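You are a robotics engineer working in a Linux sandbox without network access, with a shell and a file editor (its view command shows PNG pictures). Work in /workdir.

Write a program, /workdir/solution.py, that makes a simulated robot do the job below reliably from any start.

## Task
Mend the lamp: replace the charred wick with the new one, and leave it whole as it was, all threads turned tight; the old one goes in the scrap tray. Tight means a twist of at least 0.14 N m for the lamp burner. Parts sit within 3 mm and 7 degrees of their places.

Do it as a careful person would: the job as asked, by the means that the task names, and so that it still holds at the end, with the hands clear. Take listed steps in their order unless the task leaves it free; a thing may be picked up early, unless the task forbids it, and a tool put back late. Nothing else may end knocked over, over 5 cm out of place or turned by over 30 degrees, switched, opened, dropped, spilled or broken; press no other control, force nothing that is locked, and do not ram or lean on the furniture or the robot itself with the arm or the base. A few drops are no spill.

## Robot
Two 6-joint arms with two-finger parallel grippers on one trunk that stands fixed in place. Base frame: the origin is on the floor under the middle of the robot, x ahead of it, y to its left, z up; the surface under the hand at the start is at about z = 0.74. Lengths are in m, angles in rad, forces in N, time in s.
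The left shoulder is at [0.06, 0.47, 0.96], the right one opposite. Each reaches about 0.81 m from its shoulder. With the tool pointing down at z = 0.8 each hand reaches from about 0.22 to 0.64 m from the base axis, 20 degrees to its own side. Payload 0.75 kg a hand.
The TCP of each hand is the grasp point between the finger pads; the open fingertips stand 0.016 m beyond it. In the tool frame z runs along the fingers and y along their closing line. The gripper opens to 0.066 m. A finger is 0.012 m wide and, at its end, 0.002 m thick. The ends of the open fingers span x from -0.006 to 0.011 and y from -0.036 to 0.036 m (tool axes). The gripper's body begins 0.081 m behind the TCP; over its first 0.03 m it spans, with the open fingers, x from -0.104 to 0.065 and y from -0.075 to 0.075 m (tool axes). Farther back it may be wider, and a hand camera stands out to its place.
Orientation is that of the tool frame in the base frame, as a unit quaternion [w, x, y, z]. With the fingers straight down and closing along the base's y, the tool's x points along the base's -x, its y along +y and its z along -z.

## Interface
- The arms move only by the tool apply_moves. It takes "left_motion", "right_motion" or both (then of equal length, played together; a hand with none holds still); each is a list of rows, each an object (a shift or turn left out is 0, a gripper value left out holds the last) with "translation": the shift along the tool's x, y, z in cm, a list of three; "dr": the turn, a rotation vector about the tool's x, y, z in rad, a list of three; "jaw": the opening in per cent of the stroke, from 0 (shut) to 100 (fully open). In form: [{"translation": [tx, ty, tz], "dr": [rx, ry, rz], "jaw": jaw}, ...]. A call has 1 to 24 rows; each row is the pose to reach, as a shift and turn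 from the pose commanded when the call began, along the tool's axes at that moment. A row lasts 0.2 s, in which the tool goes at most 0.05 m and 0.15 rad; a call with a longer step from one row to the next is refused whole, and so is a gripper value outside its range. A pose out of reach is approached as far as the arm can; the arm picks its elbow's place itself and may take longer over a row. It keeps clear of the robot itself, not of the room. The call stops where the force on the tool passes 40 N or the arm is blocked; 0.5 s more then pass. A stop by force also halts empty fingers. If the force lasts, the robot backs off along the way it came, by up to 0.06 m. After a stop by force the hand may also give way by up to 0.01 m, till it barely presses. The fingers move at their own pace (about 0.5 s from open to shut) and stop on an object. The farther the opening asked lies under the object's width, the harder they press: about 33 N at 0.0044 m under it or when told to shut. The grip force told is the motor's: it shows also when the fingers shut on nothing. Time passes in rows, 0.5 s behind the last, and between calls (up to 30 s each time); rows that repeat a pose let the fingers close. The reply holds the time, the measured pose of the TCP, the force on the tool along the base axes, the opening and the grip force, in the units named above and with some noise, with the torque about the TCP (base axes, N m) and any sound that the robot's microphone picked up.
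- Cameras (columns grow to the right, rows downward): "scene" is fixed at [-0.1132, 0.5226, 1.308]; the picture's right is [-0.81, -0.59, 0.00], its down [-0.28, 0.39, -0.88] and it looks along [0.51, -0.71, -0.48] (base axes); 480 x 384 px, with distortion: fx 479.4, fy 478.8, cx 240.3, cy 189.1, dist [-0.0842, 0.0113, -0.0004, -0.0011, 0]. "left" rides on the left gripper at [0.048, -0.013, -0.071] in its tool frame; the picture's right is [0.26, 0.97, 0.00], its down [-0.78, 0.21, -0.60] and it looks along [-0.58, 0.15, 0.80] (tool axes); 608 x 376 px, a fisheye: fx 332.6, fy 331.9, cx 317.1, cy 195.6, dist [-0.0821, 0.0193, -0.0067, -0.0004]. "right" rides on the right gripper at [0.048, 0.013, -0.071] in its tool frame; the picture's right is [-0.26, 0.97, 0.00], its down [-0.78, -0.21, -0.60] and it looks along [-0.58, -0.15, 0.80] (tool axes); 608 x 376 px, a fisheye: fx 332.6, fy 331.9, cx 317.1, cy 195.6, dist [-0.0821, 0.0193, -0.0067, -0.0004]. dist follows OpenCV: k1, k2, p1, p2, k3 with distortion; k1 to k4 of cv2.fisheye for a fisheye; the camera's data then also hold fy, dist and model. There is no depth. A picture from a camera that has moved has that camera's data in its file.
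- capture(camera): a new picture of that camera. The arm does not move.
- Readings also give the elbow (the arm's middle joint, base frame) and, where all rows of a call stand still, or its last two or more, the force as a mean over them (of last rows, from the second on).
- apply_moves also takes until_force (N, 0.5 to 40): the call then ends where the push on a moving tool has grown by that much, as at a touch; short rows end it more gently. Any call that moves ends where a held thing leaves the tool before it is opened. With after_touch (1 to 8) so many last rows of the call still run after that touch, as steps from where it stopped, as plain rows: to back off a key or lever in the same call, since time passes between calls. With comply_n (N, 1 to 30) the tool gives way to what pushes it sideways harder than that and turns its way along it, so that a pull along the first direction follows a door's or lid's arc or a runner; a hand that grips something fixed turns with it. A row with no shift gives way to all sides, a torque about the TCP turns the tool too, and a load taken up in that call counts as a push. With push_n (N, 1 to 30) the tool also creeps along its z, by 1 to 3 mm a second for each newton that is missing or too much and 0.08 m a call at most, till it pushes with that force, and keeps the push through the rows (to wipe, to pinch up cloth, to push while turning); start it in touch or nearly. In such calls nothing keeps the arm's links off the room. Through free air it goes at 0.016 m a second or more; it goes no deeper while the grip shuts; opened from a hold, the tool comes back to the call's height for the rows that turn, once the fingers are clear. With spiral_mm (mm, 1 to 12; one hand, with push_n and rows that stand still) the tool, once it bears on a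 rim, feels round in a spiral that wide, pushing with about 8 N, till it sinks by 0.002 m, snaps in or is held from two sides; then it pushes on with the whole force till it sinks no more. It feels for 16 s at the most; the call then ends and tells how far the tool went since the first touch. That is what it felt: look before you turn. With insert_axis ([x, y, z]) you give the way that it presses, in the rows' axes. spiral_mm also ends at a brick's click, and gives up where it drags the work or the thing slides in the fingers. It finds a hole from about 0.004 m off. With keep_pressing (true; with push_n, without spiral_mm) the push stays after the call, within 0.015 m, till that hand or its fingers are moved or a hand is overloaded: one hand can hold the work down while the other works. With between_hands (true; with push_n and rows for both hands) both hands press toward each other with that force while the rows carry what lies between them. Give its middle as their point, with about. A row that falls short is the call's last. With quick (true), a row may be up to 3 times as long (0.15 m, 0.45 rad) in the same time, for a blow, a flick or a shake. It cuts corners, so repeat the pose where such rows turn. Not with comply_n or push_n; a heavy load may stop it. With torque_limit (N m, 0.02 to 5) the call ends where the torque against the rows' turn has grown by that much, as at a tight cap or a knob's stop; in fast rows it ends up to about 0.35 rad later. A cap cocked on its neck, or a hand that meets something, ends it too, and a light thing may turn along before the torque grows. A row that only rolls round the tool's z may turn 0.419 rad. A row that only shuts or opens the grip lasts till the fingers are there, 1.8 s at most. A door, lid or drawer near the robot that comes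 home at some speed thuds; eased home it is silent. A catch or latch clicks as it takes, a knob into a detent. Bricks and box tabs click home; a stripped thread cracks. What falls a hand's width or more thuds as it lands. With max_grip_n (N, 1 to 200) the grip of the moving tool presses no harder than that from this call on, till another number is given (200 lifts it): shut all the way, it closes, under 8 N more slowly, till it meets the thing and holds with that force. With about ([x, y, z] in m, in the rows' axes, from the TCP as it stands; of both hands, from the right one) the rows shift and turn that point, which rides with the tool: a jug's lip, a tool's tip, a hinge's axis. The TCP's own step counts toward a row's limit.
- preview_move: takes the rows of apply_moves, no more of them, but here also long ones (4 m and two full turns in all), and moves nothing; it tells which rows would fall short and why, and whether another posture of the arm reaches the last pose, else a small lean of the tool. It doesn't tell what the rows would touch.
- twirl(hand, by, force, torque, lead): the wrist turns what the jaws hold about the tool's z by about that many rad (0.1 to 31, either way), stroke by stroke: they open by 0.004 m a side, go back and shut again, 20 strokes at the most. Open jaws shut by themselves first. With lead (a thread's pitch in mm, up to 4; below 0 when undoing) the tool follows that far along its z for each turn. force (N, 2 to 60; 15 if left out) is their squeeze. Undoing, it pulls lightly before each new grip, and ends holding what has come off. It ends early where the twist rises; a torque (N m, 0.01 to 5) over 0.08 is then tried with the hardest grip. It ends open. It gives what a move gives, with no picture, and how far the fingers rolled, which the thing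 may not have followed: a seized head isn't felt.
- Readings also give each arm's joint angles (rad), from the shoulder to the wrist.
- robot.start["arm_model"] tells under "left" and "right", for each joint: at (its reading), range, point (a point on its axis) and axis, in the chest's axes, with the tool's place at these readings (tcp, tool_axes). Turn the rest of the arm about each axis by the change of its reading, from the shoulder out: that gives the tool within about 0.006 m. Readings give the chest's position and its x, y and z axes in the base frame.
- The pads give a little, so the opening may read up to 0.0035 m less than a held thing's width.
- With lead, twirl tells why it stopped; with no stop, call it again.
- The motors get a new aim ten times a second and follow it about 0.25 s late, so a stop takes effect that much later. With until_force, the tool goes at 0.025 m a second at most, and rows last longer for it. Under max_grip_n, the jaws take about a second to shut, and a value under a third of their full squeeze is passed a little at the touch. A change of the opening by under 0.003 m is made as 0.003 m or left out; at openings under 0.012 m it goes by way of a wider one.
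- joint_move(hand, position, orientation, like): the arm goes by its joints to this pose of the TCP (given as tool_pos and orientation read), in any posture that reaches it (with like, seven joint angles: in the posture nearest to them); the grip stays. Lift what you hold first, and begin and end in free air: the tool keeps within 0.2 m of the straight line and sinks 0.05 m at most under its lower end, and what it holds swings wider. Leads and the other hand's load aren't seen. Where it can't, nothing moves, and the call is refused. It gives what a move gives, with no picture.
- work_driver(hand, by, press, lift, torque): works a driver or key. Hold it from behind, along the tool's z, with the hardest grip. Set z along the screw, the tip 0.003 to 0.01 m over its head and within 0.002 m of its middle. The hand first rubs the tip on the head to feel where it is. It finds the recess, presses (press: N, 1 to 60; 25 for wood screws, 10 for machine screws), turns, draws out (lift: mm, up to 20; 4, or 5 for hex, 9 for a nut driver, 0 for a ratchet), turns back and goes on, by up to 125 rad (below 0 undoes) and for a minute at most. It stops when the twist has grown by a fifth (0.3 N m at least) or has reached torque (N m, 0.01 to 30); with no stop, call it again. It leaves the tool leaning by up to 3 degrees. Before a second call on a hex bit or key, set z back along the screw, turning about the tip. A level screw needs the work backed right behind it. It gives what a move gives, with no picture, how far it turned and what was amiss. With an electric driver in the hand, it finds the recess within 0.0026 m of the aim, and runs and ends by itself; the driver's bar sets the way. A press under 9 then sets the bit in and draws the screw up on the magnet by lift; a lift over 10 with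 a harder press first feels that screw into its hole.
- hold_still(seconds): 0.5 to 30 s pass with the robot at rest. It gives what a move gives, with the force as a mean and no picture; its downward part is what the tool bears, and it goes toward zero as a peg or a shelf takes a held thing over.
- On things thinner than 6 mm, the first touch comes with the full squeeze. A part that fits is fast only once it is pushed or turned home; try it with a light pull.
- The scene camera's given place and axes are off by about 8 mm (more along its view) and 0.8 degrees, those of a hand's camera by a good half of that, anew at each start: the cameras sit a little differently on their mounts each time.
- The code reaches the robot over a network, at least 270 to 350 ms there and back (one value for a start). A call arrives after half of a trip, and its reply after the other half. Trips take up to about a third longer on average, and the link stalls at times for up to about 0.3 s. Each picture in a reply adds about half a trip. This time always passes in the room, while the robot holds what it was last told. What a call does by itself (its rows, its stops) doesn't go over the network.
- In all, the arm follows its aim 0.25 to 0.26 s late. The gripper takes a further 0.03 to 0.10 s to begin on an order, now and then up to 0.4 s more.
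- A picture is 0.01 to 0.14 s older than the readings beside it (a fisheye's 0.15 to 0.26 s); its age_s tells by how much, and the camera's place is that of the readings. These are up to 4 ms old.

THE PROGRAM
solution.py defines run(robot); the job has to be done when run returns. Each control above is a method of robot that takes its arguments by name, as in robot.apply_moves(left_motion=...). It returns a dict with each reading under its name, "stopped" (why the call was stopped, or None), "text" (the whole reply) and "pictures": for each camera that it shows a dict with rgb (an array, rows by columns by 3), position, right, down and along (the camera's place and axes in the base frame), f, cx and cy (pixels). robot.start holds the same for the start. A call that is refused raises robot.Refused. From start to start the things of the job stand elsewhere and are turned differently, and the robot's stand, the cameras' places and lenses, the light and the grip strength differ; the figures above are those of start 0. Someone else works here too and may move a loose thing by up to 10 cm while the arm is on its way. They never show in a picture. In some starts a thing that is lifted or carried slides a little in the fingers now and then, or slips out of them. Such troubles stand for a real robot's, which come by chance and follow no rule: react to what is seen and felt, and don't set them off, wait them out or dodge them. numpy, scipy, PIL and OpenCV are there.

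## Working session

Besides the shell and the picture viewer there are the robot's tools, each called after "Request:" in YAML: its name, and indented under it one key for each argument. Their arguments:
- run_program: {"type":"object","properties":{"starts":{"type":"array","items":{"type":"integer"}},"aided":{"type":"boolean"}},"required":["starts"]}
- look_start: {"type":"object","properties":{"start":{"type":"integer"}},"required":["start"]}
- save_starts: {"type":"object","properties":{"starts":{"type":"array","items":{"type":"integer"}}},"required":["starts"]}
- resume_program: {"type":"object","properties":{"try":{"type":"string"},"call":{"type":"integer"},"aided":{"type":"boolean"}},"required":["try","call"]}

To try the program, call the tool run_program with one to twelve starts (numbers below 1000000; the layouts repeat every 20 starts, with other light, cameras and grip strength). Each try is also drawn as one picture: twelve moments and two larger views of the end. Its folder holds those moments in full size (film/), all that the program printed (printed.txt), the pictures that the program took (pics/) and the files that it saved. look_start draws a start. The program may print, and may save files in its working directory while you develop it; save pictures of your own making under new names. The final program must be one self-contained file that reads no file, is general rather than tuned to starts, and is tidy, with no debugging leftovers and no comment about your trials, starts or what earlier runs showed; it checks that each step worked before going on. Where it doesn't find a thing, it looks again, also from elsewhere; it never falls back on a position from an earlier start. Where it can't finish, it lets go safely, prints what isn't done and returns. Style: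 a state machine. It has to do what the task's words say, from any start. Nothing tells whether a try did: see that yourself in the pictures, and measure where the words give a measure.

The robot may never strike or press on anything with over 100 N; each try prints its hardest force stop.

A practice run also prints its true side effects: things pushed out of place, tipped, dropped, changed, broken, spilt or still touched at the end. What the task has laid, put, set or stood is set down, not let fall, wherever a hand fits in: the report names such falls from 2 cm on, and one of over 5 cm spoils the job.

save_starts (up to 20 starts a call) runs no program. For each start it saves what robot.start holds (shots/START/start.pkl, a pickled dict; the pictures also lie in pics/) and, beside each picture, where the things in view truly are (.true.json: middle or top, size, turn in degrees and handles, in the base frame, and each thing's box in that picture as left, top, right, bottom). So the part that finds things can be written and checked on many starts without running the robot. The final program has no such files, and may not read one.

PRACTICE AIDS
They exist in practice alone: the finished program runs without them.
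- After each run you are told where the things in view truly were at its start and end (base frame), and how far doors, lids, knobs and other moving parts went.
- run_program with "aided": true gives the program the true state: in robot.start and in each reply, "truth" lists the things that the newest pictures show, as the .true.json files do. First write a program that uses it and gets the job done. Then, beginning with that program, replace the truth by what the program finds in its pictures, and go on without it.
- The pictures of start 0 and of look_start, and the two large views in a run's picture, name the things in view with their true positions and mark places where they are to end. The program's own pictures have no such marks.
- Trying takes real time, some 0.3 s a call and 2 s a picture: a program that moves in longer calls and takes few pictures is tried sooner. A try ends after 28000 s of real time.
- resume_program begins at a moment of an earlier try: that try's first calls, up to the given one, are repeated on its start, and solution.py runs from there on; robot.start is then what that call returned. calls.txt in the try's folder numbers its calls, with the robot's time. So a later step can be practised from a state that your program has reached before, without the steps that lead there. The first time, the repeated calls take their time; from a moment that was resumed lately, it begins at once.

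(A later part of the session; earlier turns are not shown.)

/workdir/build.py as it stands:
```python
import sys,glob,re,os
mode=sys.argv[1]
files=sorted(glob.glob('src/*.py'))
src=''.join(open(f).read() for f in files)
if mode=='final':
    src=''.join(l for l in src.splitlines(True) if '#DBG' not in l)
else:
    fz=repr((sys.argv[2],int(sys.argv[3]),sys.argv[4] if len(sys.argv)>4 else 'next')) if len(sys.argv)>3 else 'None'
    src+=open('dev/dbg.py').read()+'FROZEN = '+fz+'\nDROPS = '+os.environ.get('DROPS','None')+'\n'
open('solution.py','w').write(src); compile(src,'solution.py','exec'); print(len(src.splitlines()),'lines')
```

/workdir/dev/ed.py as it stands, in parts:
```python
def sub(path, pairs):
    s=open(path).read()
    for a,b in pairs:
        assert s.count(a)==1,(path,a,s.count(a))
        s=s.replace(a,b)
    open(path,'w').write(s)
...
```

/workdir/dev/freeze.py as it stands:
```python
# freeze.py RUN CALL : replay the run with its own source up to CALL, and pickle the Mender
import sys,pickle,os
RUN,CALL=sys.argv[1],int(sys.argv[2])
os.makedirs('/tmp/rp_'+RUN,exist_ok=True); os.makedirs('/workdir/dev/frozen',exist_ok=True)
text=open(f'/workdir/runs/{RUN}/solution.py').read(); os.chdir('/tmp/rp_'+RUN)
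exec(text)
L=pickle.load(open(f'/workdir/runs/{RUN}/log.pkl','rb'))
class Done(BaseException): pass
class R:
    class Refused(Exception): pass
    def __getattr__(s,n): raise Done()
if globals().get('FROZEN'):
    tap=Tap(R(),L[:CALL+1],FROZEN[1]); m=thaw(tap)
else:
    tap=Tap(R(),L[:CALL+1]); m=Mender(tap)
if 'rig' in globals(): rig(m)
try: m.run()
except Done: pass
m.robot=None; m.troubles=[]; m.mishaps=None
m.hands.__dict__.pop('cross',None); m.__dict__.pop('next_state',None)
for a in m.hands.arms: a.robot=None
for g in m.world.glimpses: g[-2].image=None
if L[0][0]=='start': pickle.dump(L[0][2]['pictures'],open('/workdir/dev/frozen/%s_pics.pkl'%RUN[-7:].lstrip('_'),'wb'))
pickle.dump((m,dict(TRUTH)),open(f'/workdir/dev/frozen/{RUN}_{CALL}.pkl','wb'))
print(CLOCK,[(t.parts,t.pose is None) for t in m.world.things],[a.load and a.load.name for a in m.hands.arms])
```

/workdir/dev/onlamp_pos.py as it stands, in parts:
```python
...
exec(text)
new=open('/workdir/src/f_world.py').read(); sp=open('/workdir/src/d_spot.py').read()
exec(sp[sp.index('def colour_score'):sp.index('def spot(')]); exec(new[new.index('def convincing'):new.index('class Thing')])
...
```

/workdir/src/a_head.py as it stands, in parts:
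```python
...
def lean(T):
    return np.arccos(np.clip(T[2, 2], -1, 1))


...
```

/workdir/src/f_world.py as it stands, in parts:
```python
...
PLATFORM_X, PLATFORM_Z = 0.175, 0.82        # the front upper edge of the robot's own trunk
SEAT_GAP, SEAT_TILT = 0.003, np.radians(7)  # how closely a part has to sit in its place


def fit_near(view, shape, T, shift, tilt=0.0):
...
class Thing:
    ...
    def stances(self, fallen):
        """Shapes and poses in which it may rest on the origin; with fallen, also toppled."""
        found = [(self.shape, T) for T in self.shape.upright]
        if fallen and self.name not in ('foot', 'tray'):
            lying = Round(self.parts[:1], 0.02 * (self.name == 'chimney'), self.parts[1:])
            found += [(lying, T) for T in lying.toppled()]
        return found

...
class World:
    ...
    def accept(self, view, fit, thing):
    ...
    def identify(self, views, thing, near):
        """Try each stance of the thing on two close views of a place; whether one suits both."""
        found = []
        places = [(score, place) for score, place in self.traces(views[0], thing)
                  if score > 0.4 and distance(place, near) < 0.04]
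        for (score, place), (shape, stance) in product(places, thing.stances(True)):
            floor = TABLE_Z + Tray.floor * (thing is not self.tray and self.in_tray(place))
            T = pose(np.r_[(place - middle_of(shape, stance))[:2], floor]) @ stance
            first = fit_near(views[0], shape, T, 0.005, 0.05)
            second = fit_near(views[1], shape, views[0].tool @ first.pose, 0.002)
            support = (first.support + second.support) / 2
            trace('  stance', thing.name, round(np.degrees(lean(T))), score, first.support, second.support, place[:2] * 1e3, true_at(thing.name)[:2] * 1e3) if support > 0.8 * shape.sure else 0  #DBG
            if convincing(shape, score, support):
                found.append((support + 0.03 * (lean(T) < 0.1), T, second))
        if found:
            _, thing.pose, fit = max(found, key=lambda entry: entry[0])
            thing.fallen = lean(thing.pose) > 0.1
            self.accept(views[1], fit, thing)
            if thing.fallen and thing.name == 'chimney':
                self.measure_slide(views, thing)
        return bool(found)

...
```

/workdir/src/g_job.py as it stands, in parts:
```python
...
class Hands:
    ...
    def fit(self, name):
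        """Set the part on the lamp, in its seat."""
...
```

```bash
cd /workdir && head -60 runs/055_start162/trace.txt | cut -c1-330
```

```text
419 739 STATE stand_up
423 748   seen l chimney 0.494 moved [0.98 0.9 ] res [0. 0. 0.] [-31.13 -32.38] err [-1.92 -1.29] mark None
424 750 pick chimney left pitch, yaw [-0.53 -1.25] of [-0.75 -1.25]
427 756   settle [-0.74 -0.02  0.58]
428 756   seen l chimney 0.437 moved [-0.13 -0.54] res [0. 0. 0.] [-31.34 -32.26] err [-2.28 -1.7 ] mark None
428 756   hover miss [-0.57  0.49  0.43] [-0.02 -0.04 -0.09]
431 762 closed chimney 0.043 [ 0.11  0.19 -1.04] [ 0.65 -0.63 -1.39] lift 1.1 foot [360. 170. 740.] y-90.0 t0 | new [0. 0. 0.] t0 | bur [0. 0. 0.] t0 y-168.0
433 769 tipped foot [360. 170. 740.] t0 | old wick [345. -70. 744.] t0 | new wick [360. 170. 802.] t0 | burner [360. 170. 794.] t0 | chimney [275.  93. 740.] t65 | shade [269.  88. 720.] t65 | tray [344. -71. 740.] t0
434 770   lower 3.0 height 3.69 off [ -3.54 -10.93  20.  ] lift 31.7 foot [360. 170. 740.] y-90.0 t0 | new [0. 0. 0.] t0 | bur [0. 0. 0.] t0 y-168.0
437 774 STATE search
441 782   hint chimney 0.801 [282.14  82.14] [281.  91.]
447 796   stance chimney 62 0.825 0.23 0.335 [275.    82.14] [281.  91.]
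447 796   stance chimney 62 0.825 0.126 0.21 [275.    82.14] [281.  91.]
447 796   stance chimney 62 0.704 0.231 0.36 [275.   103.57] [281.  91.]
447 796   seen l chimney 0.36 moved [ 15.77 -23.5 ] res [0. 0. 0.] [-37.11 -35.41] err [-3.19 -1.63] mark None
447 796   slide [[40.55 40.42 39.73 39.27 33.49 36.9  37.15 36.27]
 [ 1.07  1.08  1.09  1.11  1.27  1.32  1.36  1.39]] foot [360. 170. 740.] t0 | old wick [345. -70. 744.] t0 | new wick [360. 171. 802.] t0 | burner [360. 170. 794.] t0 | chimney [281.  91. 729.] t65 | shade [267.  78. 716.] t71 | tray [344. -71. 740.] t0
447 796 STATE stand_up
451 810   seen l chimney 0.225 moved [1.4  0.95] res [0. 0. 0.] [-37.08 -36.59] err [-1.74 -1.98] mark None
452 811 pick shade left pitch, yaw [-0.45 -1.25] of [-0.75 -1.25]
455 818   settle [0.91 0.96 0.05]
456 818   seen l chimney 0.218 moved [0.09 0.32] res [0. 0. 0.] [-37.61 -36.02] err [-2.24 -1.03] mark None
456 818   hover miss [ 1.73 -0.33 -0.92] [-0.13  0.01 -0.15]
459 823 closed shade 0.041 [ 2.09 -1.27  0.33] [ 2.48 -2.31  0.16] lift 0.0 foot [360. 170. 740.] y-91.0 t0 | new [0. 1. 0.] t0 | bur [0. 0. 0.] t0 y-169.0
461 830 tipped foot [361. 171. 740.] t0 | old wick [345. -70. 744.] t0 | new wick [360. 171. 802.] t0 | burner [361. 171. 794.] t0 | chimney [314. 111. 749.] t2 | shade [314. 113. 809.] t6 | tray [344. -71. 740.] t0
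462 832   lower 5.0 height 20.554 off [-21.41 -27.44  17.84] lift 18.4 foot [361. 171. 740.] y-91.0 t0 | new [0. 0. 0.] t0 | bur [0. 0. 0.] t0 y-169.0
465 836 STATE search
471 847   seen l foot 0.341 moved [0.48 0.27] res [ 0.49  0.7  -0.23] [-0.02  0.04] err [-2.49 -1.47] mark 10
471 847   on lamp chimney 0.037 0.002 [4.09 0.77 0.28] [-14.89  10.91] foot [361. 171. 740.] y-91.0 t0 | new [0. 0. 0.] t0 | bur [0. 0. 0.] t0 y-169.0
474 856   hint chimney 0.693 [260.71  60.71] [254.  67.]
480 870   stance chimney 62 0.802 0.157 0.331 [253.57  60.71] [254.  67.]
480 870   stance chimney 62 0.802 0.116 0.211 [253.57  60.71] [254.  67.]
480 870   seen l chimney 0.331 moved [-5.53  7.97] res [0. 0. 0.] [-39.99 -27.06] err [-1.69 -0.22] mark None
480 870   slide [[ 7.96  7.37 37.77 37.93  9.22 25.84 23.4  25.22]
 [ 1.66  1.85  2.43  2.46  1.23  2.44  2.59  2.66]] foot [361. 171. 740.] t0 | old wick [345. -70. 744.] t0 | new wick [361. 171. 802.] t0 | burner [361. 171. 794.] t0 | chimney [254.  67. 723.] t64 | shade [230.  50. 716.] t71 | tray [344. -71. 740.] t0
480 870 STATE stand_up
484 886   seen l chimney 0.205 moved [ 1.48 -0.02] res [0. 0. 0.] [-42.22 -22.12] err [-2.66  5.19] mark None
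485 888 pick shade left pitch, yaw [-0.38 -1.45] of [-0.75 -1.45]
488 895   settle [ 0.17 -0.2   0.02]
489 895   not seen chimney 0.104
489 895   hover miss [ 0.17 -0.2   0.02] [-0.31 -0.1   0.07]
492 900 closed shade 0.041 [ 1.15  0.65 -0.47] [ 2.35  1.87 -0.74] lift 1.3 foot [361. 171. 740.] y-91.0 t0 | new [0. 0. 0.] t0 | bur [0. 0. 0.] t0 y-169.0
494 907 tipped foot [361. 171. 740.] t0 | old wick [345. -70. 744.] t0 | new wick [361. 171. 802.] t0 | burner [361. 171. 794.] t0 | chimney [311. 103. 736.] t11 | shade [306.  99. 801.] t6 | tray [344. -71. 740.] t0
495 909   lower 5.0 height -1.817 off [ 1.76 -1.5   2.25] lift 3.4 foot [361. 171. 740.] y-91.0 t0 | new [0. 0. 0.] t0 | bur [0. 0. 0.] t0 y-169.0
496 910   lower 5.0 height -8.284 off [1.36 0.04 0.56] lift 1.5 foot [361. 171. 740.] y-91.0 t0 | new [0. 0. 0.] t0 | bur [0. 0. 0.] t0 y-169.0
497 911   lower 5.0 height -11.597 off [ 2.03 -0.43  2.36] lift 2.9 foot [361. 171. 740.] y-91.0 t0 | new [0. 0. 0.] t0 | bur [0. 0. 0.] t0 y-169.0
498 912   lower 5.0 height -12.887 off [ 3.77 -0.41  6.12] lift 7.2 foot [361. 171. 740.] y-91.0 t0 | new [0. 0. 0.] t0 | bur [0. 0. 0.] t0 y-169.0
501 916 STATE search
505 925   hint chimney 0.773 [310.71  89.29] [314. 100.]
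511 939   stance chimney 0 0.785 0.433 0.271 [310.71  89.29] [314. 100.]
511 939   stance chimney 0 0.634 0.432 0.27 [296.43 103.57] [314. 100.]
511 939   seen l chimney 0.271 moved [-2.2   4.64] res [ 7.21 12.84  3.56] [-4.28 -8.52] err [-5.49 -6.08] mark 11
511 939 STATE move_chimney
515 953   seen l chimney 0.327 moved [6.29 6.33] res [1.91 7.75 3.51] [-4.3  -8.38] err [0.8  0.25] mark 12
515 953 pick chimney left pitch, yaw [0. 0.] of [ 0.  -1.6]
518 958   settle [ 0.4  -0.35  0.06]
519 958   not seen chimney 0.103
519 958 TROUBLE the chimney is not where it was foot [361. 171. 740.] y-91.0 t0 | new [0. 0. 0.] t0 | bur [0. 0. 0.] t0 y-169.0 foot [361. 171. 740.] t0 | old wick [345. -70. 744.] t0 | new wick [361. 171. 802.] t0 | burner [361. 171. 794.] t0 | chimney [314. 100. 737.] t10 | shade [313.  98. 780.] t10 | tray [344. -71. 740.] t0
519 958 STATE recover
522 962 STATE search
```

```bash
cd /workdir && python3 dev/freeze.py 055_start162 501 && python3 - <<'EOF'
exec(open('dev/ed.py').read())
sub('src/f_world.py',[('''            thing.fallen = lean(thing.pose) > 0.1
            self.accept(views[1], fit, thing)
            if thing.fallen and thing.name == 'chimney':
''','''            thing.fallen = thing.name in PORTABLE and lean(views[1].tool @ fit.pose) > SEAT_TILT
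            self.accept(views[1], fit, thing)
            if thing.name == 'chimney' and lean(thing.pose) > 0.8:
'''),
("if fallen and self.name not in ('foot', 'tray'):","if fallen and self.name in PORTABLE:"),
('''SEAT_GAP, SEAT_TILT = 0.003, np.radians(7)  # how closely a part has to sit in its place
''','''SEAT_GAP, SEAT_TILT = 0.003, np.radians(7)  # how closely a part has to sit in its place
PORTABLE = 'chimney', 'burner', 'old wick', 'new wick'
''')])
EOF
python3 build.py dev 055_start162 501 search
```

```text
[916.1, 501, 0] [(['foot', 'new wick', 'burner'], False), (['tray'], False), (['chimney', 'shade'], True), (['old wick'], False)] [None, None]
2077 lines
```

Request:
resume_program:
  try: "055_start162"
  call: 501
  aided: true

```text
start 162: the program ran to its end; ended at 1066 s after 81 calls; force stops 0; side effects: none; picture: runs/056_start162/film.png
truly, at the start (base frame, m): new wick middle [0.34, 0.037, 0.756], turned -130.0 degrees; lamp chimney middle [0.36, 0.17, 0.872], turned -90.0 degrees; lamp shade middle [0.36, 0.17, 0.88], turned -90.0 degrees; lamp burner middle [0.36, 0.17, 0.81], turned -90.0 degrees; lamp scrap top [0.344, -0.07, 0.744], turned -58.0 degrees; paraffin lamp foot middle [0.36, 0.17, 0.786], turned -90.0 degrees; scrap tray middle [0.344, -0.07, 0.751], turned -58.0 degrees; mould side middle [0.39, -0.319, 0.773], turned 180.0 degrees; mould side middle [0.39, -0.363, 0.773], turned 180.0 degrees; leaflet middle [0.679, -0.012, 0.873], turned -95.0 degrees
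truly, at the end (base frame, m): new wick middle [0.361, 0.171, 0.818], turned -119.0 degrees; lamp chimney middle [0.36, 0.171, 0.872], turned -25.0 degrees; lamp shade middle [0.361, 0.171, 0.88], turned -28.0 degrees; lamp burner middle [0.361, 0.171, 0.81], turned -169.0 degrees; charred wick middle [0.345, -0.07, 0.76], turned -102.0 degrees; lamp scrap top [0.344, -0.071, 0.744], turned -58.0 degrees; mould side middle [0.39, -0.363, 0.773], turned 180.0 degrees; long divider middle [0.39, -0.409, 0.77], turned 0.0 degrees; mould side middle [0.39, -0.319, 0.773], turned 180.0 degrees; clamping frame middle [0.302, -0.58, 0.757], turned -90.0 degrees; mould base middle [0.47, -0.58, 0.748], turned -90.0 degrees; paraffin lamp foot middle [0.361, 0.171, 0.786], turned -91.0 degrees; scrap tray middle [0.344, -0.071, 0.751], turned -58.0 degrees; mould end middle [0.329, -0.757, 0.769], turned -90.0 degrees
The lamp is mended.
```

```bash
cd /workdir && mkdir -p dev/src_v11 && cp src/*.py dev/src_v11/ && DROPS="[[('burner',1,0.5,0,0)],[('burner',2,0.5,0,0)],[('burner',1,0.3,0.3,0)],[('burner',2,0.8,0,0)],[('new wick',1,0.5,0,0),('burner',2,0.65,0,0)],[('old wick',1,0.5,0,0),('burner',1,0.2,0,0)],[('new wick',1,0.85,0,0),('old wick',1,0.2,0,0)],[('old wick',1,0.85,0,0),('burner',2,0.9,0,0)]]" python3 build.py dev
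```

```text
2077 lines
```

Request:
run_program:
  starts: [172,173,174,175,176,177,178,179,180,181,182,183]
  aided: true

```text
start 172: the program ran to its end; ended at 827 s after 468 calls; force stops 0; side effects: none; picture: runs/057_start172/film.png
truly, at the start (base frame, m): new wick middle [0.302, -0.077, 0.756], turned 27.0 degrees; lamp chimney middle [0.41, 0.12, 0.872], turned -90.0 degrees; lamp shade middle [0.41, 0.12, 0.88], turned -90.0 degrees; lamp burner middle [0.41, 0.12, 0.81], turned -90.0 degrees; lamp scrap top [0.472, -0.077, 0.744], turned -58.0 degrees; paraffin lamp foot middle [0.41, 0.12, 0.786], turned -90.0 degrees; scrap tray middle [0.472, -0.077, 0.751], turned -58.0 degrees; mould side middle [0.44, -0.369, 0.773], turned 180.0 degrees
truly, at the end (base frame, m): lamp chimney middle [0.41, 0.121, 0.872], turned -88.0 degrees; lamp shade middle [0.41, 0.121, 0.88], turned -88.0 degrees; lamp burner middle [0.41, 0.12, 0.811], turned 172.0 degrees; charred wick middle [0.473, -0.076, 0.76], turned -123.0 degrees; lamp scrap top [0.472, -0.077, 0.744], turned -58.0 degrees; mould side middle [0.44, -0.413, 0.773], turned 180.0 degrees; mould side middle [0.44, -0.369, 0.773], turned 180.0 degrees; long divider middle [0.44, -0.459, 0.77], turned 0.0 degrees; clamping frame middle [0.352, -0.63, 0.757], turned -90.0 degrees; paraffin lamp foot middle [0.41, 0.12, 0.786], turned -90.0 degrees; mould base middle [0.52, -0.63, 0.748], turned -90.0 degrees
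set_aside: dropped on purpose
The lamp is mended.

start 173: the program ran to its end; ended at 996 s after 575 calls; force stops 0; side effects: none; picture: runs/057_start173/film.png
truly, at the start (base frame, m): new wick middle [0.42, -0.095, 0.756], turned 151.0 degrees; lamp chimney middle [0.46, 0.07, 0.872], turned -90.0 degrees; lamp shade middle [0.46, 0.07, 0.88], turned -90.0 degrees; lamp burner middle [0.46, 0.07, 0.81], turned -90.0 degrees; charred wick middle [0.46, 0.07, 0.818], turned -90.0 degrees; lamp scrap top [0.34, -0.274, 0.744], turned 91.0 degrees; paraffin lamp foot middle [0.46, 0.07, 0.786], turned -90.0 degrees; scrap tray middle [0.34, -0.274, 0.751], turned 91.0 degrees; mould side middle [0.49, -0.419, 0.773], turned 180.0 degrees; leaflet middle [0.729, -0.173, 0.873], turned -99.0 degrees
truly, at the end (base frame, m): new wick middle [0.459, 0.072, 0.818], turned 163.0 degrees; lamp chimney middle [0.459, 0.072, 0.872], turned -85.0 degrees; lamp shade middle [0.459, 0.073, 0.88], turned -87.0 degrees; lamp burner middle [0.459, 0.072, 0.81], turned -37.0 degrees; charred wick middle [0.341, -0.274, 0.76], turned -102.0 degrees; lamp scrap top [0.34, -0.274, 0.744], turned 91.0 degrees; mould side middle [0.49, -0.419, 0.773], turned 180.0 degrees; mould side middle [0.49, -0.463, 0.773], turned 180.0 degrees; scrap tray middle [0.34, -0.274, 0.751], turned 91.0 degrees; long divider middle [0.49, -0.509, 0.77], turned 0.0 degrees; clamping frame middle [0.402, -0.68, 0.757], turned -90.0 degrees; paraffin lamp foot middle [0.459, 0.072, 0.786], turned -89.0 degrees
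fit_burner: dropped on purpose
The lamp is mended.

start 174: the program ran to its end; ended at 666 s after 388 calls; force stops 0; side effects: none; picture: runs/057_start174/film.png
truly, at the start (base frame, m): new wick middle [0.47, 0.028, 0.756], turned 115.0 degrees; lamp chimney middle [0.36, 0.17, 0.872], turned -90.0 degrees; lamp shade middle [0.36, 0.17, 0.88], turned -90.0 degrees; lamp burner middle [0.36, 0.17, 0.81], turned -90.0 degrees; lamp scrap top [0.293, -0.009, 0.744], turned -57.0 degrees; scrap tray middle [0.293, -0.009, 0.751], turned -57.0 degrees; paraffin lamp foot middle [0.36, 0.17, 0.786], turned -90.0 degrees; mould side middle [0.39, -0.319, 0.773], turned 180.0 degrees; leaflet middle [0.685, 0.049, 0.873], turned -80.0 degrees; mould side middle [0.39, -0.363, 0.773], turned 180.0 degrees; long divider middle [0.39, -0.409, 0.77], turned 0.0 degrees
truly, at the end (base frame, m): lamp chimney middle [0.361, 0.171, 0.872], turned -86.0 degrees; lamp shade middle [0.361, 0.171, 0.88], turned -87.0 degrees; lamp burner middle [0.36, 0.171, 0.81], turned 75.0 degrees; charred wick middle [0.296, -0.009, 0.76], turned -107.0 degrees; lamp scrap top [0.294, -0.01, 0.744], turned -57.0 degrees; mould side middle [0.39, -0.363, 0.773], turned 180.0 degrees; long divider middle [0.39, -0.409, 0.77], turned 0.0 degrees; mould side middle [0.39, -0.319, 0.773], turned 180.0 degrees; clamping frame middle [0.302, -0.58, 0.757], turned -90.0 degrees; paraffin lamp foot middle [0.36, 0.171, 0.786], turned -90.0 degrees; mould base middle [0.47, -0.58, 0.748], turned -90.0 degrees; mould end middle [0.329, -0.757, 0.769], turned -90.0 degrees
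set_aside: dropped on purpose
The lamp is mended.

start 175: the program ran to its end; ended at 1028 s after 582 calls; force stops 0; side effects: none; picture: runs/057_start175/film.png
truly, at the start (base frame, m): new wick middle [0.563, -0.164, 0.756], turned -4.0 degrees; lamp chimney middle [0.51, 0.12, 0.872], turned -90.0 degrees; lamp shade middle [0.51, 0.12, 0.88], turned -90.0 degrees; lamp burner middle [0.51, 0.12, 0.81], turned -90.0 degrees; lamp scrap top [0.432, -0.111, 0.744], turned 171.0 degrees; scrap tray middle [0.432, -0.111, 0.751], turned 171.0 degrees; paraffin lamp foot middle [0.51, 0.12, 0.786], turned -90.0 degrees; mould side middle [0.54, -0.368, 0.773], turned 180.0 degrees; mould side middle [0.54, -0.412, 0.773], turned 180.0 degrees
truly, at the end (base frame, m): lamp chimney middle [0.51, 0.121, 0.872], turned -90.0 degrees; lamp shade middle [0.51, 0.121, 0.88], turned -90.0 degrees; lamp burner middle [0.51, 0.12, 0.81], turned 133.0 degrees; charred wick middle [0.433, -0.11, 0.76], turned 173.0 degrees; lamp scrap top [0.432, -0.111, 0.744], turned 171.0 degrees; mould side middle [0.54, -0.412, 0.773], turned 180.0 degrees; mould side middle [0.54, -0.368, 0.773], turned 180.0 degrees; long divider middle [0.54, -0.459, 0.77], turned 0.0 degrees; clamping frame middle [0.452, -0.63, 0.757], turned -90.0 degrees; scrap tray middle [0.432, -0.111, 0.751], turned 171.0 degrees; paraffin lamp foot middle [0.51, 0.12, 0.786], turned -90.0 degrees
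scrap_old_wick: the old wick is not where it was
fit_burner: dropped on purpose
The lamp is mended.

start 176: the program ran to its end; ended at 1424 s after 643 calls; force stops 0; side effects: none; picture: runs/057_start176/film.png
truly, at the start (base frame, m): new wick middle [0.369, -0.185, 0.756], turned -35.0 degrees; lamp chimney middle [0.36, 0.07, 0.872], turned -90.0 degrees; lamp shade middle [0.36, 0.07, 0.88], turned -90.0 degrees; lamp burner middle [0.36, 0.07, 0.81], turned -90.0 degrees; lamp scrap top [0.331, -0.078, 0.744], turned 72.0 degrees; scrap tray middle [0.331, -0.078, 0.751], turned 72.0 degrees; paraffin lamp foot middle [0.36, 0.07, 0.786], turned -90.0 degrees; leaflet middle [0.623, 0.038, 0.873], turned -99.0 degrees; mould side middle [0.39, -0.419, 0.773], turned 180.0 degrees; mould side middle [0.39, -0.463, 0.773], turned 180.0 degrees
truly, at the end (base frame, m): new wick middle [0.361, 0.07, 0.818], turned -19.0 degrees; lamp chimney middle [0.361, 0.071, 0.872], turned -91.0 degrees; lamp shade middle [0.361, 0.071, 0.88], turned -91.0 degrees; lamp burner middle [0.361, 0.07, 0.81], turned -144.0 degrees; charred wick middle [0.33, -0.081, 0.76], turned -177.0 degrees; lamp scrap top [0.332, -0.077, 0.744], turned 72.0 degrees; mould side middle [0.39, -0.419, 0.773], turned 180.0 degrees; mould side middle [0.39, -0.463, 0.773], turned 180.0 degrees; long divider middle [0.39, -0.509, 0.77], turned 0.0 degrees; clamping frame middle [0.302, -0.68, 0.757], turned -90.0 degrees; mould base middle [0.47, -0.68, 0.748], turned -90.0 degrees; paraffin lamp foot middle [0.361, 0.07, 0.786], turned -92.0 degrees; scrap tray middle [0.332, -0.077, 0.751], turned 72.0 degrees
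scrap_old_wick: dropped on purpose
fit_burner: dropped on purpose
search: the burner is nowhere to be seen
The lamp is mended.

start 177: the program ran to its end; ended at 771 s after 430 calls; force stops 0; side effects: none; picture: runs/057_start177/film.png
truly, at the start (base frame, m): new wick middle [0.239, 0.038, 0.756], turned 151.0 degrees; lamp chimney middle [0.36, 0.07, 0.872], turned -90.0 degrees; lamp shade middle [0.36, 0.07, 0.88], turned -90.0 degrees; lamp burner middle [0.36, 0.07, 0.81], turned -90.0 degrees; lamp scrap top [0.386, -0.121, 0.744], turned -48.0 degrees; scrap tray middle [0.386, -0.121, 0.751], turned -48.0 degrees; paraffin lamp foot middle [0.36, 0.07, 0.786], turned -90.0 degrees; leaflet middle [0.619, -0.185, 0.873], turned -87.0 degrees
truly, at the end (base frame, m): lamp chimney middle [0.361, 0.071, 0.872], turned -90.0 degrees; lamp shade middle [0.361, 0.071, 0.88], turned -90.0 degrees; lamp burner middle [0.361, 0.071, 0.81], turned 128.0 degrees; charred wick middle [0.387, -0.12, 0.76], turned -79.0 degrees; lamp scrap top [0.387, -0.121, 0.744], turned -48.0 degrees; mould side middle [0.39, -0.419, 0.773], turned 180.0 degrees; mould side middle [0.39, -0.463, 0.773], turned 180.0 degrees; long divider middle [0.39, -0.509, 0.77], turned 0.0 degrees; leaflet middle [0.619, -0.185, 0.873], turned -87.0 degrees; scrap tray middle [0.387, -0.121, 0.751], turned -48.0 degrees; clamping frame middle [0.302, -0.68, 0.757], turned -90.0 degrees; mould base middle [0.47, -0.68, 0.748], turned -90.0 degrees; paraffin lamp foot middle [0.361, 0.071, 0.786], turned -89.0 degrees
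scrap_old_wick: dropped on purpose
fit_burner: dropped on purpose
The lamp is mended.

start 178: the program ran to its end; ended at 860 s after 465 calls; force stops 0; side effects: none; picture: runs/057_start178/film.png
truly, at the start (base frame, m): new wick middle [0.401, 0.084, 0.756], turned -92.0 degrees; lamp chimney middle [0.36, 0.22, 0.872], turned -90.0 degrees; lamp shade middle [0.36, 0.22, 0.88], turned -90.0 degrees; lamp burner middle [0.36, 0.22, 0.81], turned -90.0 degrees; lamp scrap top [0.271, 0.024, 0.744], turned 38.0 degrees; scrap tray middle [0.271, 0.024, 0.751], turned 38.0 degrees; paraffin lamp foot middle [0.36, 0.22, 0.786], turned -90.0 degrees; leaflet middle [0.613, 0.212, 0.873], turned -86.0 degrees; mould side middle [0.39, -0.269, 0.773], turned 180.0 degrees; mould side middle [0.39, -0.313, 0.773], turned 180.0 degrees
truly, at the end (base frame, m): new wick middle [0.361, 0.221, 0.818], turned -83.0 degrees; lamp chimney middle [0.293, 0.36, 0.803], turned -75.0 degrees; lamp shade middle [0.293, 0.36, 0.811], turned -75.0 degrees; lamp burner middle [0.211, -0.259, 0.766], turned -13.0 degrees; charred wick middle [0.266, 0.022, 0.76], turned -107.0 degrees; lamp scrap top [0.261, 0.014, 0.744], turned 40.0 degrees; long divider middle [0.39, -0.359, 0.77], turned 0.0 degrees; mould side middle [0.39, -0.313, 0.773], turned 180.0 degrees; mould side middle [0.39, -0.269, 0.773], turned 180.0 degrees; clamping frame middle [0.302, -0.53, 0.757], turned -90.0 degrees; paraffin lamp foot middle [0.36, 0.221, 0.786], turned -89.0 degrees; mould base middle [0.47, -0.53, 0.748], turned -90.0 degrees; leaflet middle [0.613, 0.212, 0.873], turned -86.0 degrees; mould end middle [0.329, -0.707, 0.769], turned -90.0 degrees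; mould end middle [0.451, -0.707, 0.769], turned -90.0 degrees; short divider middle [0.329, -0.753, 0.769], turned -90.0 degrees
fit_burner: dropped on purpose
stand_up: out of reach
stand_up: out of reach
stand_up: out of reach
stand_up: out of reach
stand_up: out of reach
stand_up: out of reach
stand_up: out of reach
stand_up: out of reach
stand_up: out of reach
stand_up: out of reach
stand_up: out of reach
stand_up: out of reach
stand_up: out of reach
stand_up: out of reach
stand_up: out of reach
stand_up: out of reach
stand_up: out of reach
stand_up: out of reach
stand_up: out of reach
stand_up: out of reach
Not done: the burner is not screwed on tight; chimney and shade are not on.

start 179: the program ran to its end; ended at 851 s after 476 calls; force stops 0; side effects: none; picture: runs/057_start179/film.png
truly, at the start (base frame, m): new wick middle [0.395, 0.015, 0.756], turned 139.0 degrees; lamp chimney middle [0.46, 0.22, 0.872], turned -90.0 degrees; lamp shade middle [0.46, 0.22, 0.88], turned -90.0 degrees; lamp burner middle [0.46, 0.22, 0.81], turned -90.0 degrees; charred wick middle [0.46, 0.22, 0.818], turned -90.0 degrees; lamp scrap top [0.424, -0.153, 0.744], turned -8.0 degrees; scrap tray middle [0.424, -0.153, 0.751], turned -8.0 degrees; paraffin lamp foot middle [0.46, 0.22, 0.786], turned -90.0 degrees; mould side middle [0.49, -0.268, 0.773], turned 180.0 degrees; mould side middle [0.49, -0.312, 0.773], turned 180.0 degrees; long divider middle [0.49, -0.359, 0.77], turned 0.0 degrees
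truly, at the end (base frame, m): new wick middle [0.46, 0.221, 0.818], turned 159.0 degrees; lamp chimney middle [0.459, 0.221, 0.872], turned -90.0 degrees; lamp shade middle [0.459, 0.221, 0.88], turned -90.0 degrees; lamp burner middle [0.46, 0.221, 0.81], turned -83.0 degrees; charred wick middle [0.425, -0.153, 0.76], turned -137.0 degrees; lamp scrap top [0.424, -0.153, 0.744], turned -8.0 degrees; long divider middle [0.49, -0.359, 0.77], turned 0.0 degrees; mould side middle [0.49, -0.312, 0.773], turned 180.0 degrees; clamping frame middle [0.402, -0.53, 0.757], turned -90.0 degrees; mould side middle [0.49, -0.268, 0.773], turned 180.0 degrees; paraffin lamp foot middle [0.46, 0.221, 0.786], turned -90.0 degrees; mould base middle [0.57, -0.53, 0.748], turned -90.0 degrees; scrap tray middle [0.424, -0.153, 0.751], turned -8.0 degrees; mould end middle [0.429, -0.707, 0.769], turned -90.0 degrees
scrap_old_wick: dropped on purpose
fit_burner: dropped on purpose
The lamp is mended.

start 180: the program ran to its end; ended at 918 s after 524 calls; force stops 0; side effects: none; picture: runs/057_start180/film.png
truly, at the start (base frame, m): new wick middle [0.325, -0.193, 0.756], turned -69.0 degrees; lamp chimney middle [0.31, 0.12, 0.872], turned -90.0 degrees; lamp shade middle [0.31, 0.12, 0.88], turned -90.0 degrees; lamp burner middle [0.31, 0.12, 0.81], turned -90.0 degrees; charred wick middle [0.31, 0.12, 0.818], turned -90.0 degrees; lamp scrap top [0.306, -0.065, 0.744], turned 102.0 degrees; scrap tray middle [0.306, -0.065, 0.751], turned 102.0 degrees; paraffin lamp foot middle [0.31, 0.12, 0.786], turned -90.0 degrees; mould side middle [0.34, -0.368, 0.773], turned 180.0 degrees; leaflet middle [0.565, 0.052, 0.873], turned -82.0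 degrees; mould side middle [0.34, -0.412, 0.773], turned 180.0 degrees; long divider middle [0.34, -0.459, 0.77], turned 0.0 degrees
truly, at the end (base frame, m): lamp chimney middle [0.311, 0.121, 0.872], turned -89.0 degrees; lamp shade middle [0.311, 0.121, 0.88], turned -89.0 degrees; lamp burner middle [0.311, 0.121, 0.81], turned 124.0 degrees; charred wick middle [0.309, -0.066, 0.76], turned -103.0 degrees; lamp scrap top [0.307, -0.068, 0.744], turned 101.0 degrees; mould side middle [0.34, -0.412, 0.773], turned 180.0 degrees; mould side middle [0.34, -0.368, 0.773], turned 180.0 degrees; long divider middle [0.34, -0.459, 0.77], turned 0.0 degrees; mould base middle [0.42, -0.63, 0.748], turned -90.0 degrees; clamping frame middle [0.252, -0.63, 0.757], turned -90.0 degrees; paraffin lamp foot middle [0.311, 0.121, 0.786], turned -89.0 degrees; scrap tray middle [0.307, -0.068, 0.751], turned 101.0 degrees; leaflet middle [0.679, -0.63, 0.873], turned -90.0 degrees
fit_new_wick: dropped on purpose
fit_burner: dropped on purpose
The lamp is mended.

start 181: the program ran to its end; ended at 1205 s after 469 calls; force stops 0; side effects: lamp burner on the floor; picture: runs/057_start181/film.png
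truly, at the start (base frame, m): new wick middle [0.36, -0.101, 0.756], turned -155.0 degrees; lamp chimney middle [0.36, 0.07, 0.872], turned -90.0 degrees; lamp shade middle [0.36, 0.07, 0.88], turned -90.0 degrees; lamp burner middle [0.36, 0.07, 0.81], turned -90.0 degrees; charred wick middle [0.36, 0.07, 0.818], turned -90.0 degrees; lamp scrap top [0.46, -0.27, 0.744], turned -90.0 degrees; paraffin lamp foot middle [0.36, 0.07, 0.786], turned -90.0 degrees; scrap tray middle [0.46, -0.27, 0.751], turned -90.0 degrees; mould side middle [0.39, -0.419, 0.773], turned 180.0 degrees; mould side middle [0.39, -0.463, 0.773], turned 180.0 degrees; leaflet middle [0.687, -0.076, 0.873], turned -91.0 degrees; long divider middle [0.39, -0.509, 0.77], turned 0.0 degrees
truly, at the end (base frame, m): new wick middle [0.36, -0.101, 0.756], turned -155.0 degrees; lamp chimney middle [0.491, 0.16, 0.803], turned -73.0 degrees; lamp shade middle [0.491, 0.16, 0.811], turned -73.0 degrees; lamp burner middle [0.561, 1.318, 0.026], turned -4.0 degrees; charred wick middle [0.361, 0.073, 0.818], turned -87.0 degrees; lamp scrap top [0.46, -0.27, 0.744], turned -90.0 degrees; mould side middle [0.39, -0.419, 0.773], turned 180.0 degrees; mould side middle [0.39, -0.463, 0.773], turned 180.0 degrees; long divider middle [0.39, -0.509, 0.77], turned 0.0 degrees; scrap tray middle [0.46, -0.27, 0.751], turned -90.0 degrees; clamping frame middle [0.302, -0.68, 0.757], turned -90.0 degrees; mould base middle [0.47, -0.68, 0.748], turned -90.0 degrees; paraffin lamp foot middle [0.36, 0.073, 0.786], turned -87.0 degrees
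set_aside: dropped on purpose
search: the burner is nowhere to be seen
Not done: the old wick is not seen in the tray; the new wick is not in; the burner is not screwed on tight; chimney and shade are not on.

start 182: the program ran to its end; ended at 831 s after 483 calls; force stops 0; side effects: none; picture: runs/057_start182/film.png
truly, at the start (base frame, m): new wick middle [0.34, 0.037, 0.756], turned -130.0 degrees; lamp chimney middle [0.36, 0.17, 0.872], turned -90.0 degrees; lamp shade middle [0.36, 0.17, 0.88], turned -90.0 degrees; lamp burner middle [0.36, 0.17, 0.81], turned -90.0 degrees; lamp scrap top [0.344, -0.07, 0.744], turned -58.0 degrees; scrap tray middle [0.344, -0.07, 0.751], turned -58.0 degrees; paraffin lamp foot middle [0.36, 0.17, 0.786], turned -90.0 degrees; leaflet middle [0.679, -0.012, 0.873], turned -95.0 degrees; mould side middle [0.39, -0.319, 0.773], turned 180.0 degrees; mould side middle [0.39, -0.363, 0.773], turned 180.0 degrees; long divider middle [0.39, -0.409, 0.77], turned 0.0 degrees
truly, at the end (base frame, m): new wick middle [0.361, 0.173, 0.818], turned -117.0 degrees; lamp chimney middle [0.36, 0.173, 0.872], turned -88.0 degrees; lamp shade middle [0.36, 0.173, 0.88], turned -88.0 degrees; lamp burner middle [0.36, 0.173, 0.81], turned -102.0 degrees; charred wick middle [0.34, -0.08, 0.76], turned -104.0 degrees; lamp scrap top [0.338, -0.082, 0.744], turned -51.0 degrees; mould side middle [0.39, -0.363, 0.773], turned 180.0 degrees; long divider middle [0.39, -0.409, 0.77], turned 0.0 degrees; mould side middle [0.39, -0.319, 0.773], turned 180.0 degrees; clamping frame middle [0.302, -0.58, 0.757], turned -90.0 degrees; mould base middle [0.47, -0.58, 0.748], turned -90.0 degrees;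 paraffin lamp foot middle [0.36, 0.173, 0.786], turned -88.0 degrees; scrap tray middle [0.338, -0.082, 0.751], turned -51.0 degrees; mould end middle [0.329, -0.757, 0.769], turned -90.0 degrees
set_aside: dropped on purpose
The lamp is mended.

start 183: the program ran to its end; ended at 876 s after 517 calls; force stops 0; side effects: none; picture: runs/057_start183/film.png
truly, at the start (base frame, m): new wick middle [0.333, 0.019, 0.756], turned 19.0 degrees; lamp chimney middle [0.46, 0.07, 0.872], turned -90.0 degrees; lamp shade middle [0.46, 0.07, 0.88], turned -90.0 degrees; lamp burner middle [0.46, 0.07, 0.81], turned -90.0 degrees; lamp scrap top [0.354, -0.076, 0.744], turned -22.0 degrees; scrap tray middle [0.354, -0.076, 0.751], turned -22.0 degrees; paraffin lamp foot middle [0.46, 0.07, 0.786], turned -90.0 degrees
truly, at the end (base frame, m): lamp chimney middle [0.461, 0.073, 0.872], turned -84.0 degrees; lamp shade middle [0.46, 0.073, 0.88], turned -88.0 degrees; lamp burner middle [0.461, 0.072, 0.81], turned -169.0 degrees; charred wick middle [0.355, -0.075, 0.76], turned -104.0 degrees; lamp scrap top [0.355, -0.077, 0.744], turned -22.0 degrees; mould side middle [0.49, -0.419, 0.773], turned 180.0 degrees; mould side middle [0.49, -0.463, 0.773], turned 180.0 degrees; long divider middle [0.49, -0.509, 0.77], turned 0.0 degrees; clamping frame middle [0.402, -0.68, 0.757], turned -90.0 degrees; scrap tray middle [0.355, -0.077, 0.751], turned -22.0 degrees; paraffin lamp foot middle [0.461, 0.072, 0.786], turned -88.0 degrees
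set_aside: dropped on purpose
fit_burner: stopped in row 4 (left hand): the held thing left the tool; the commanded pose is now the measured one
The lamp is mended.
```

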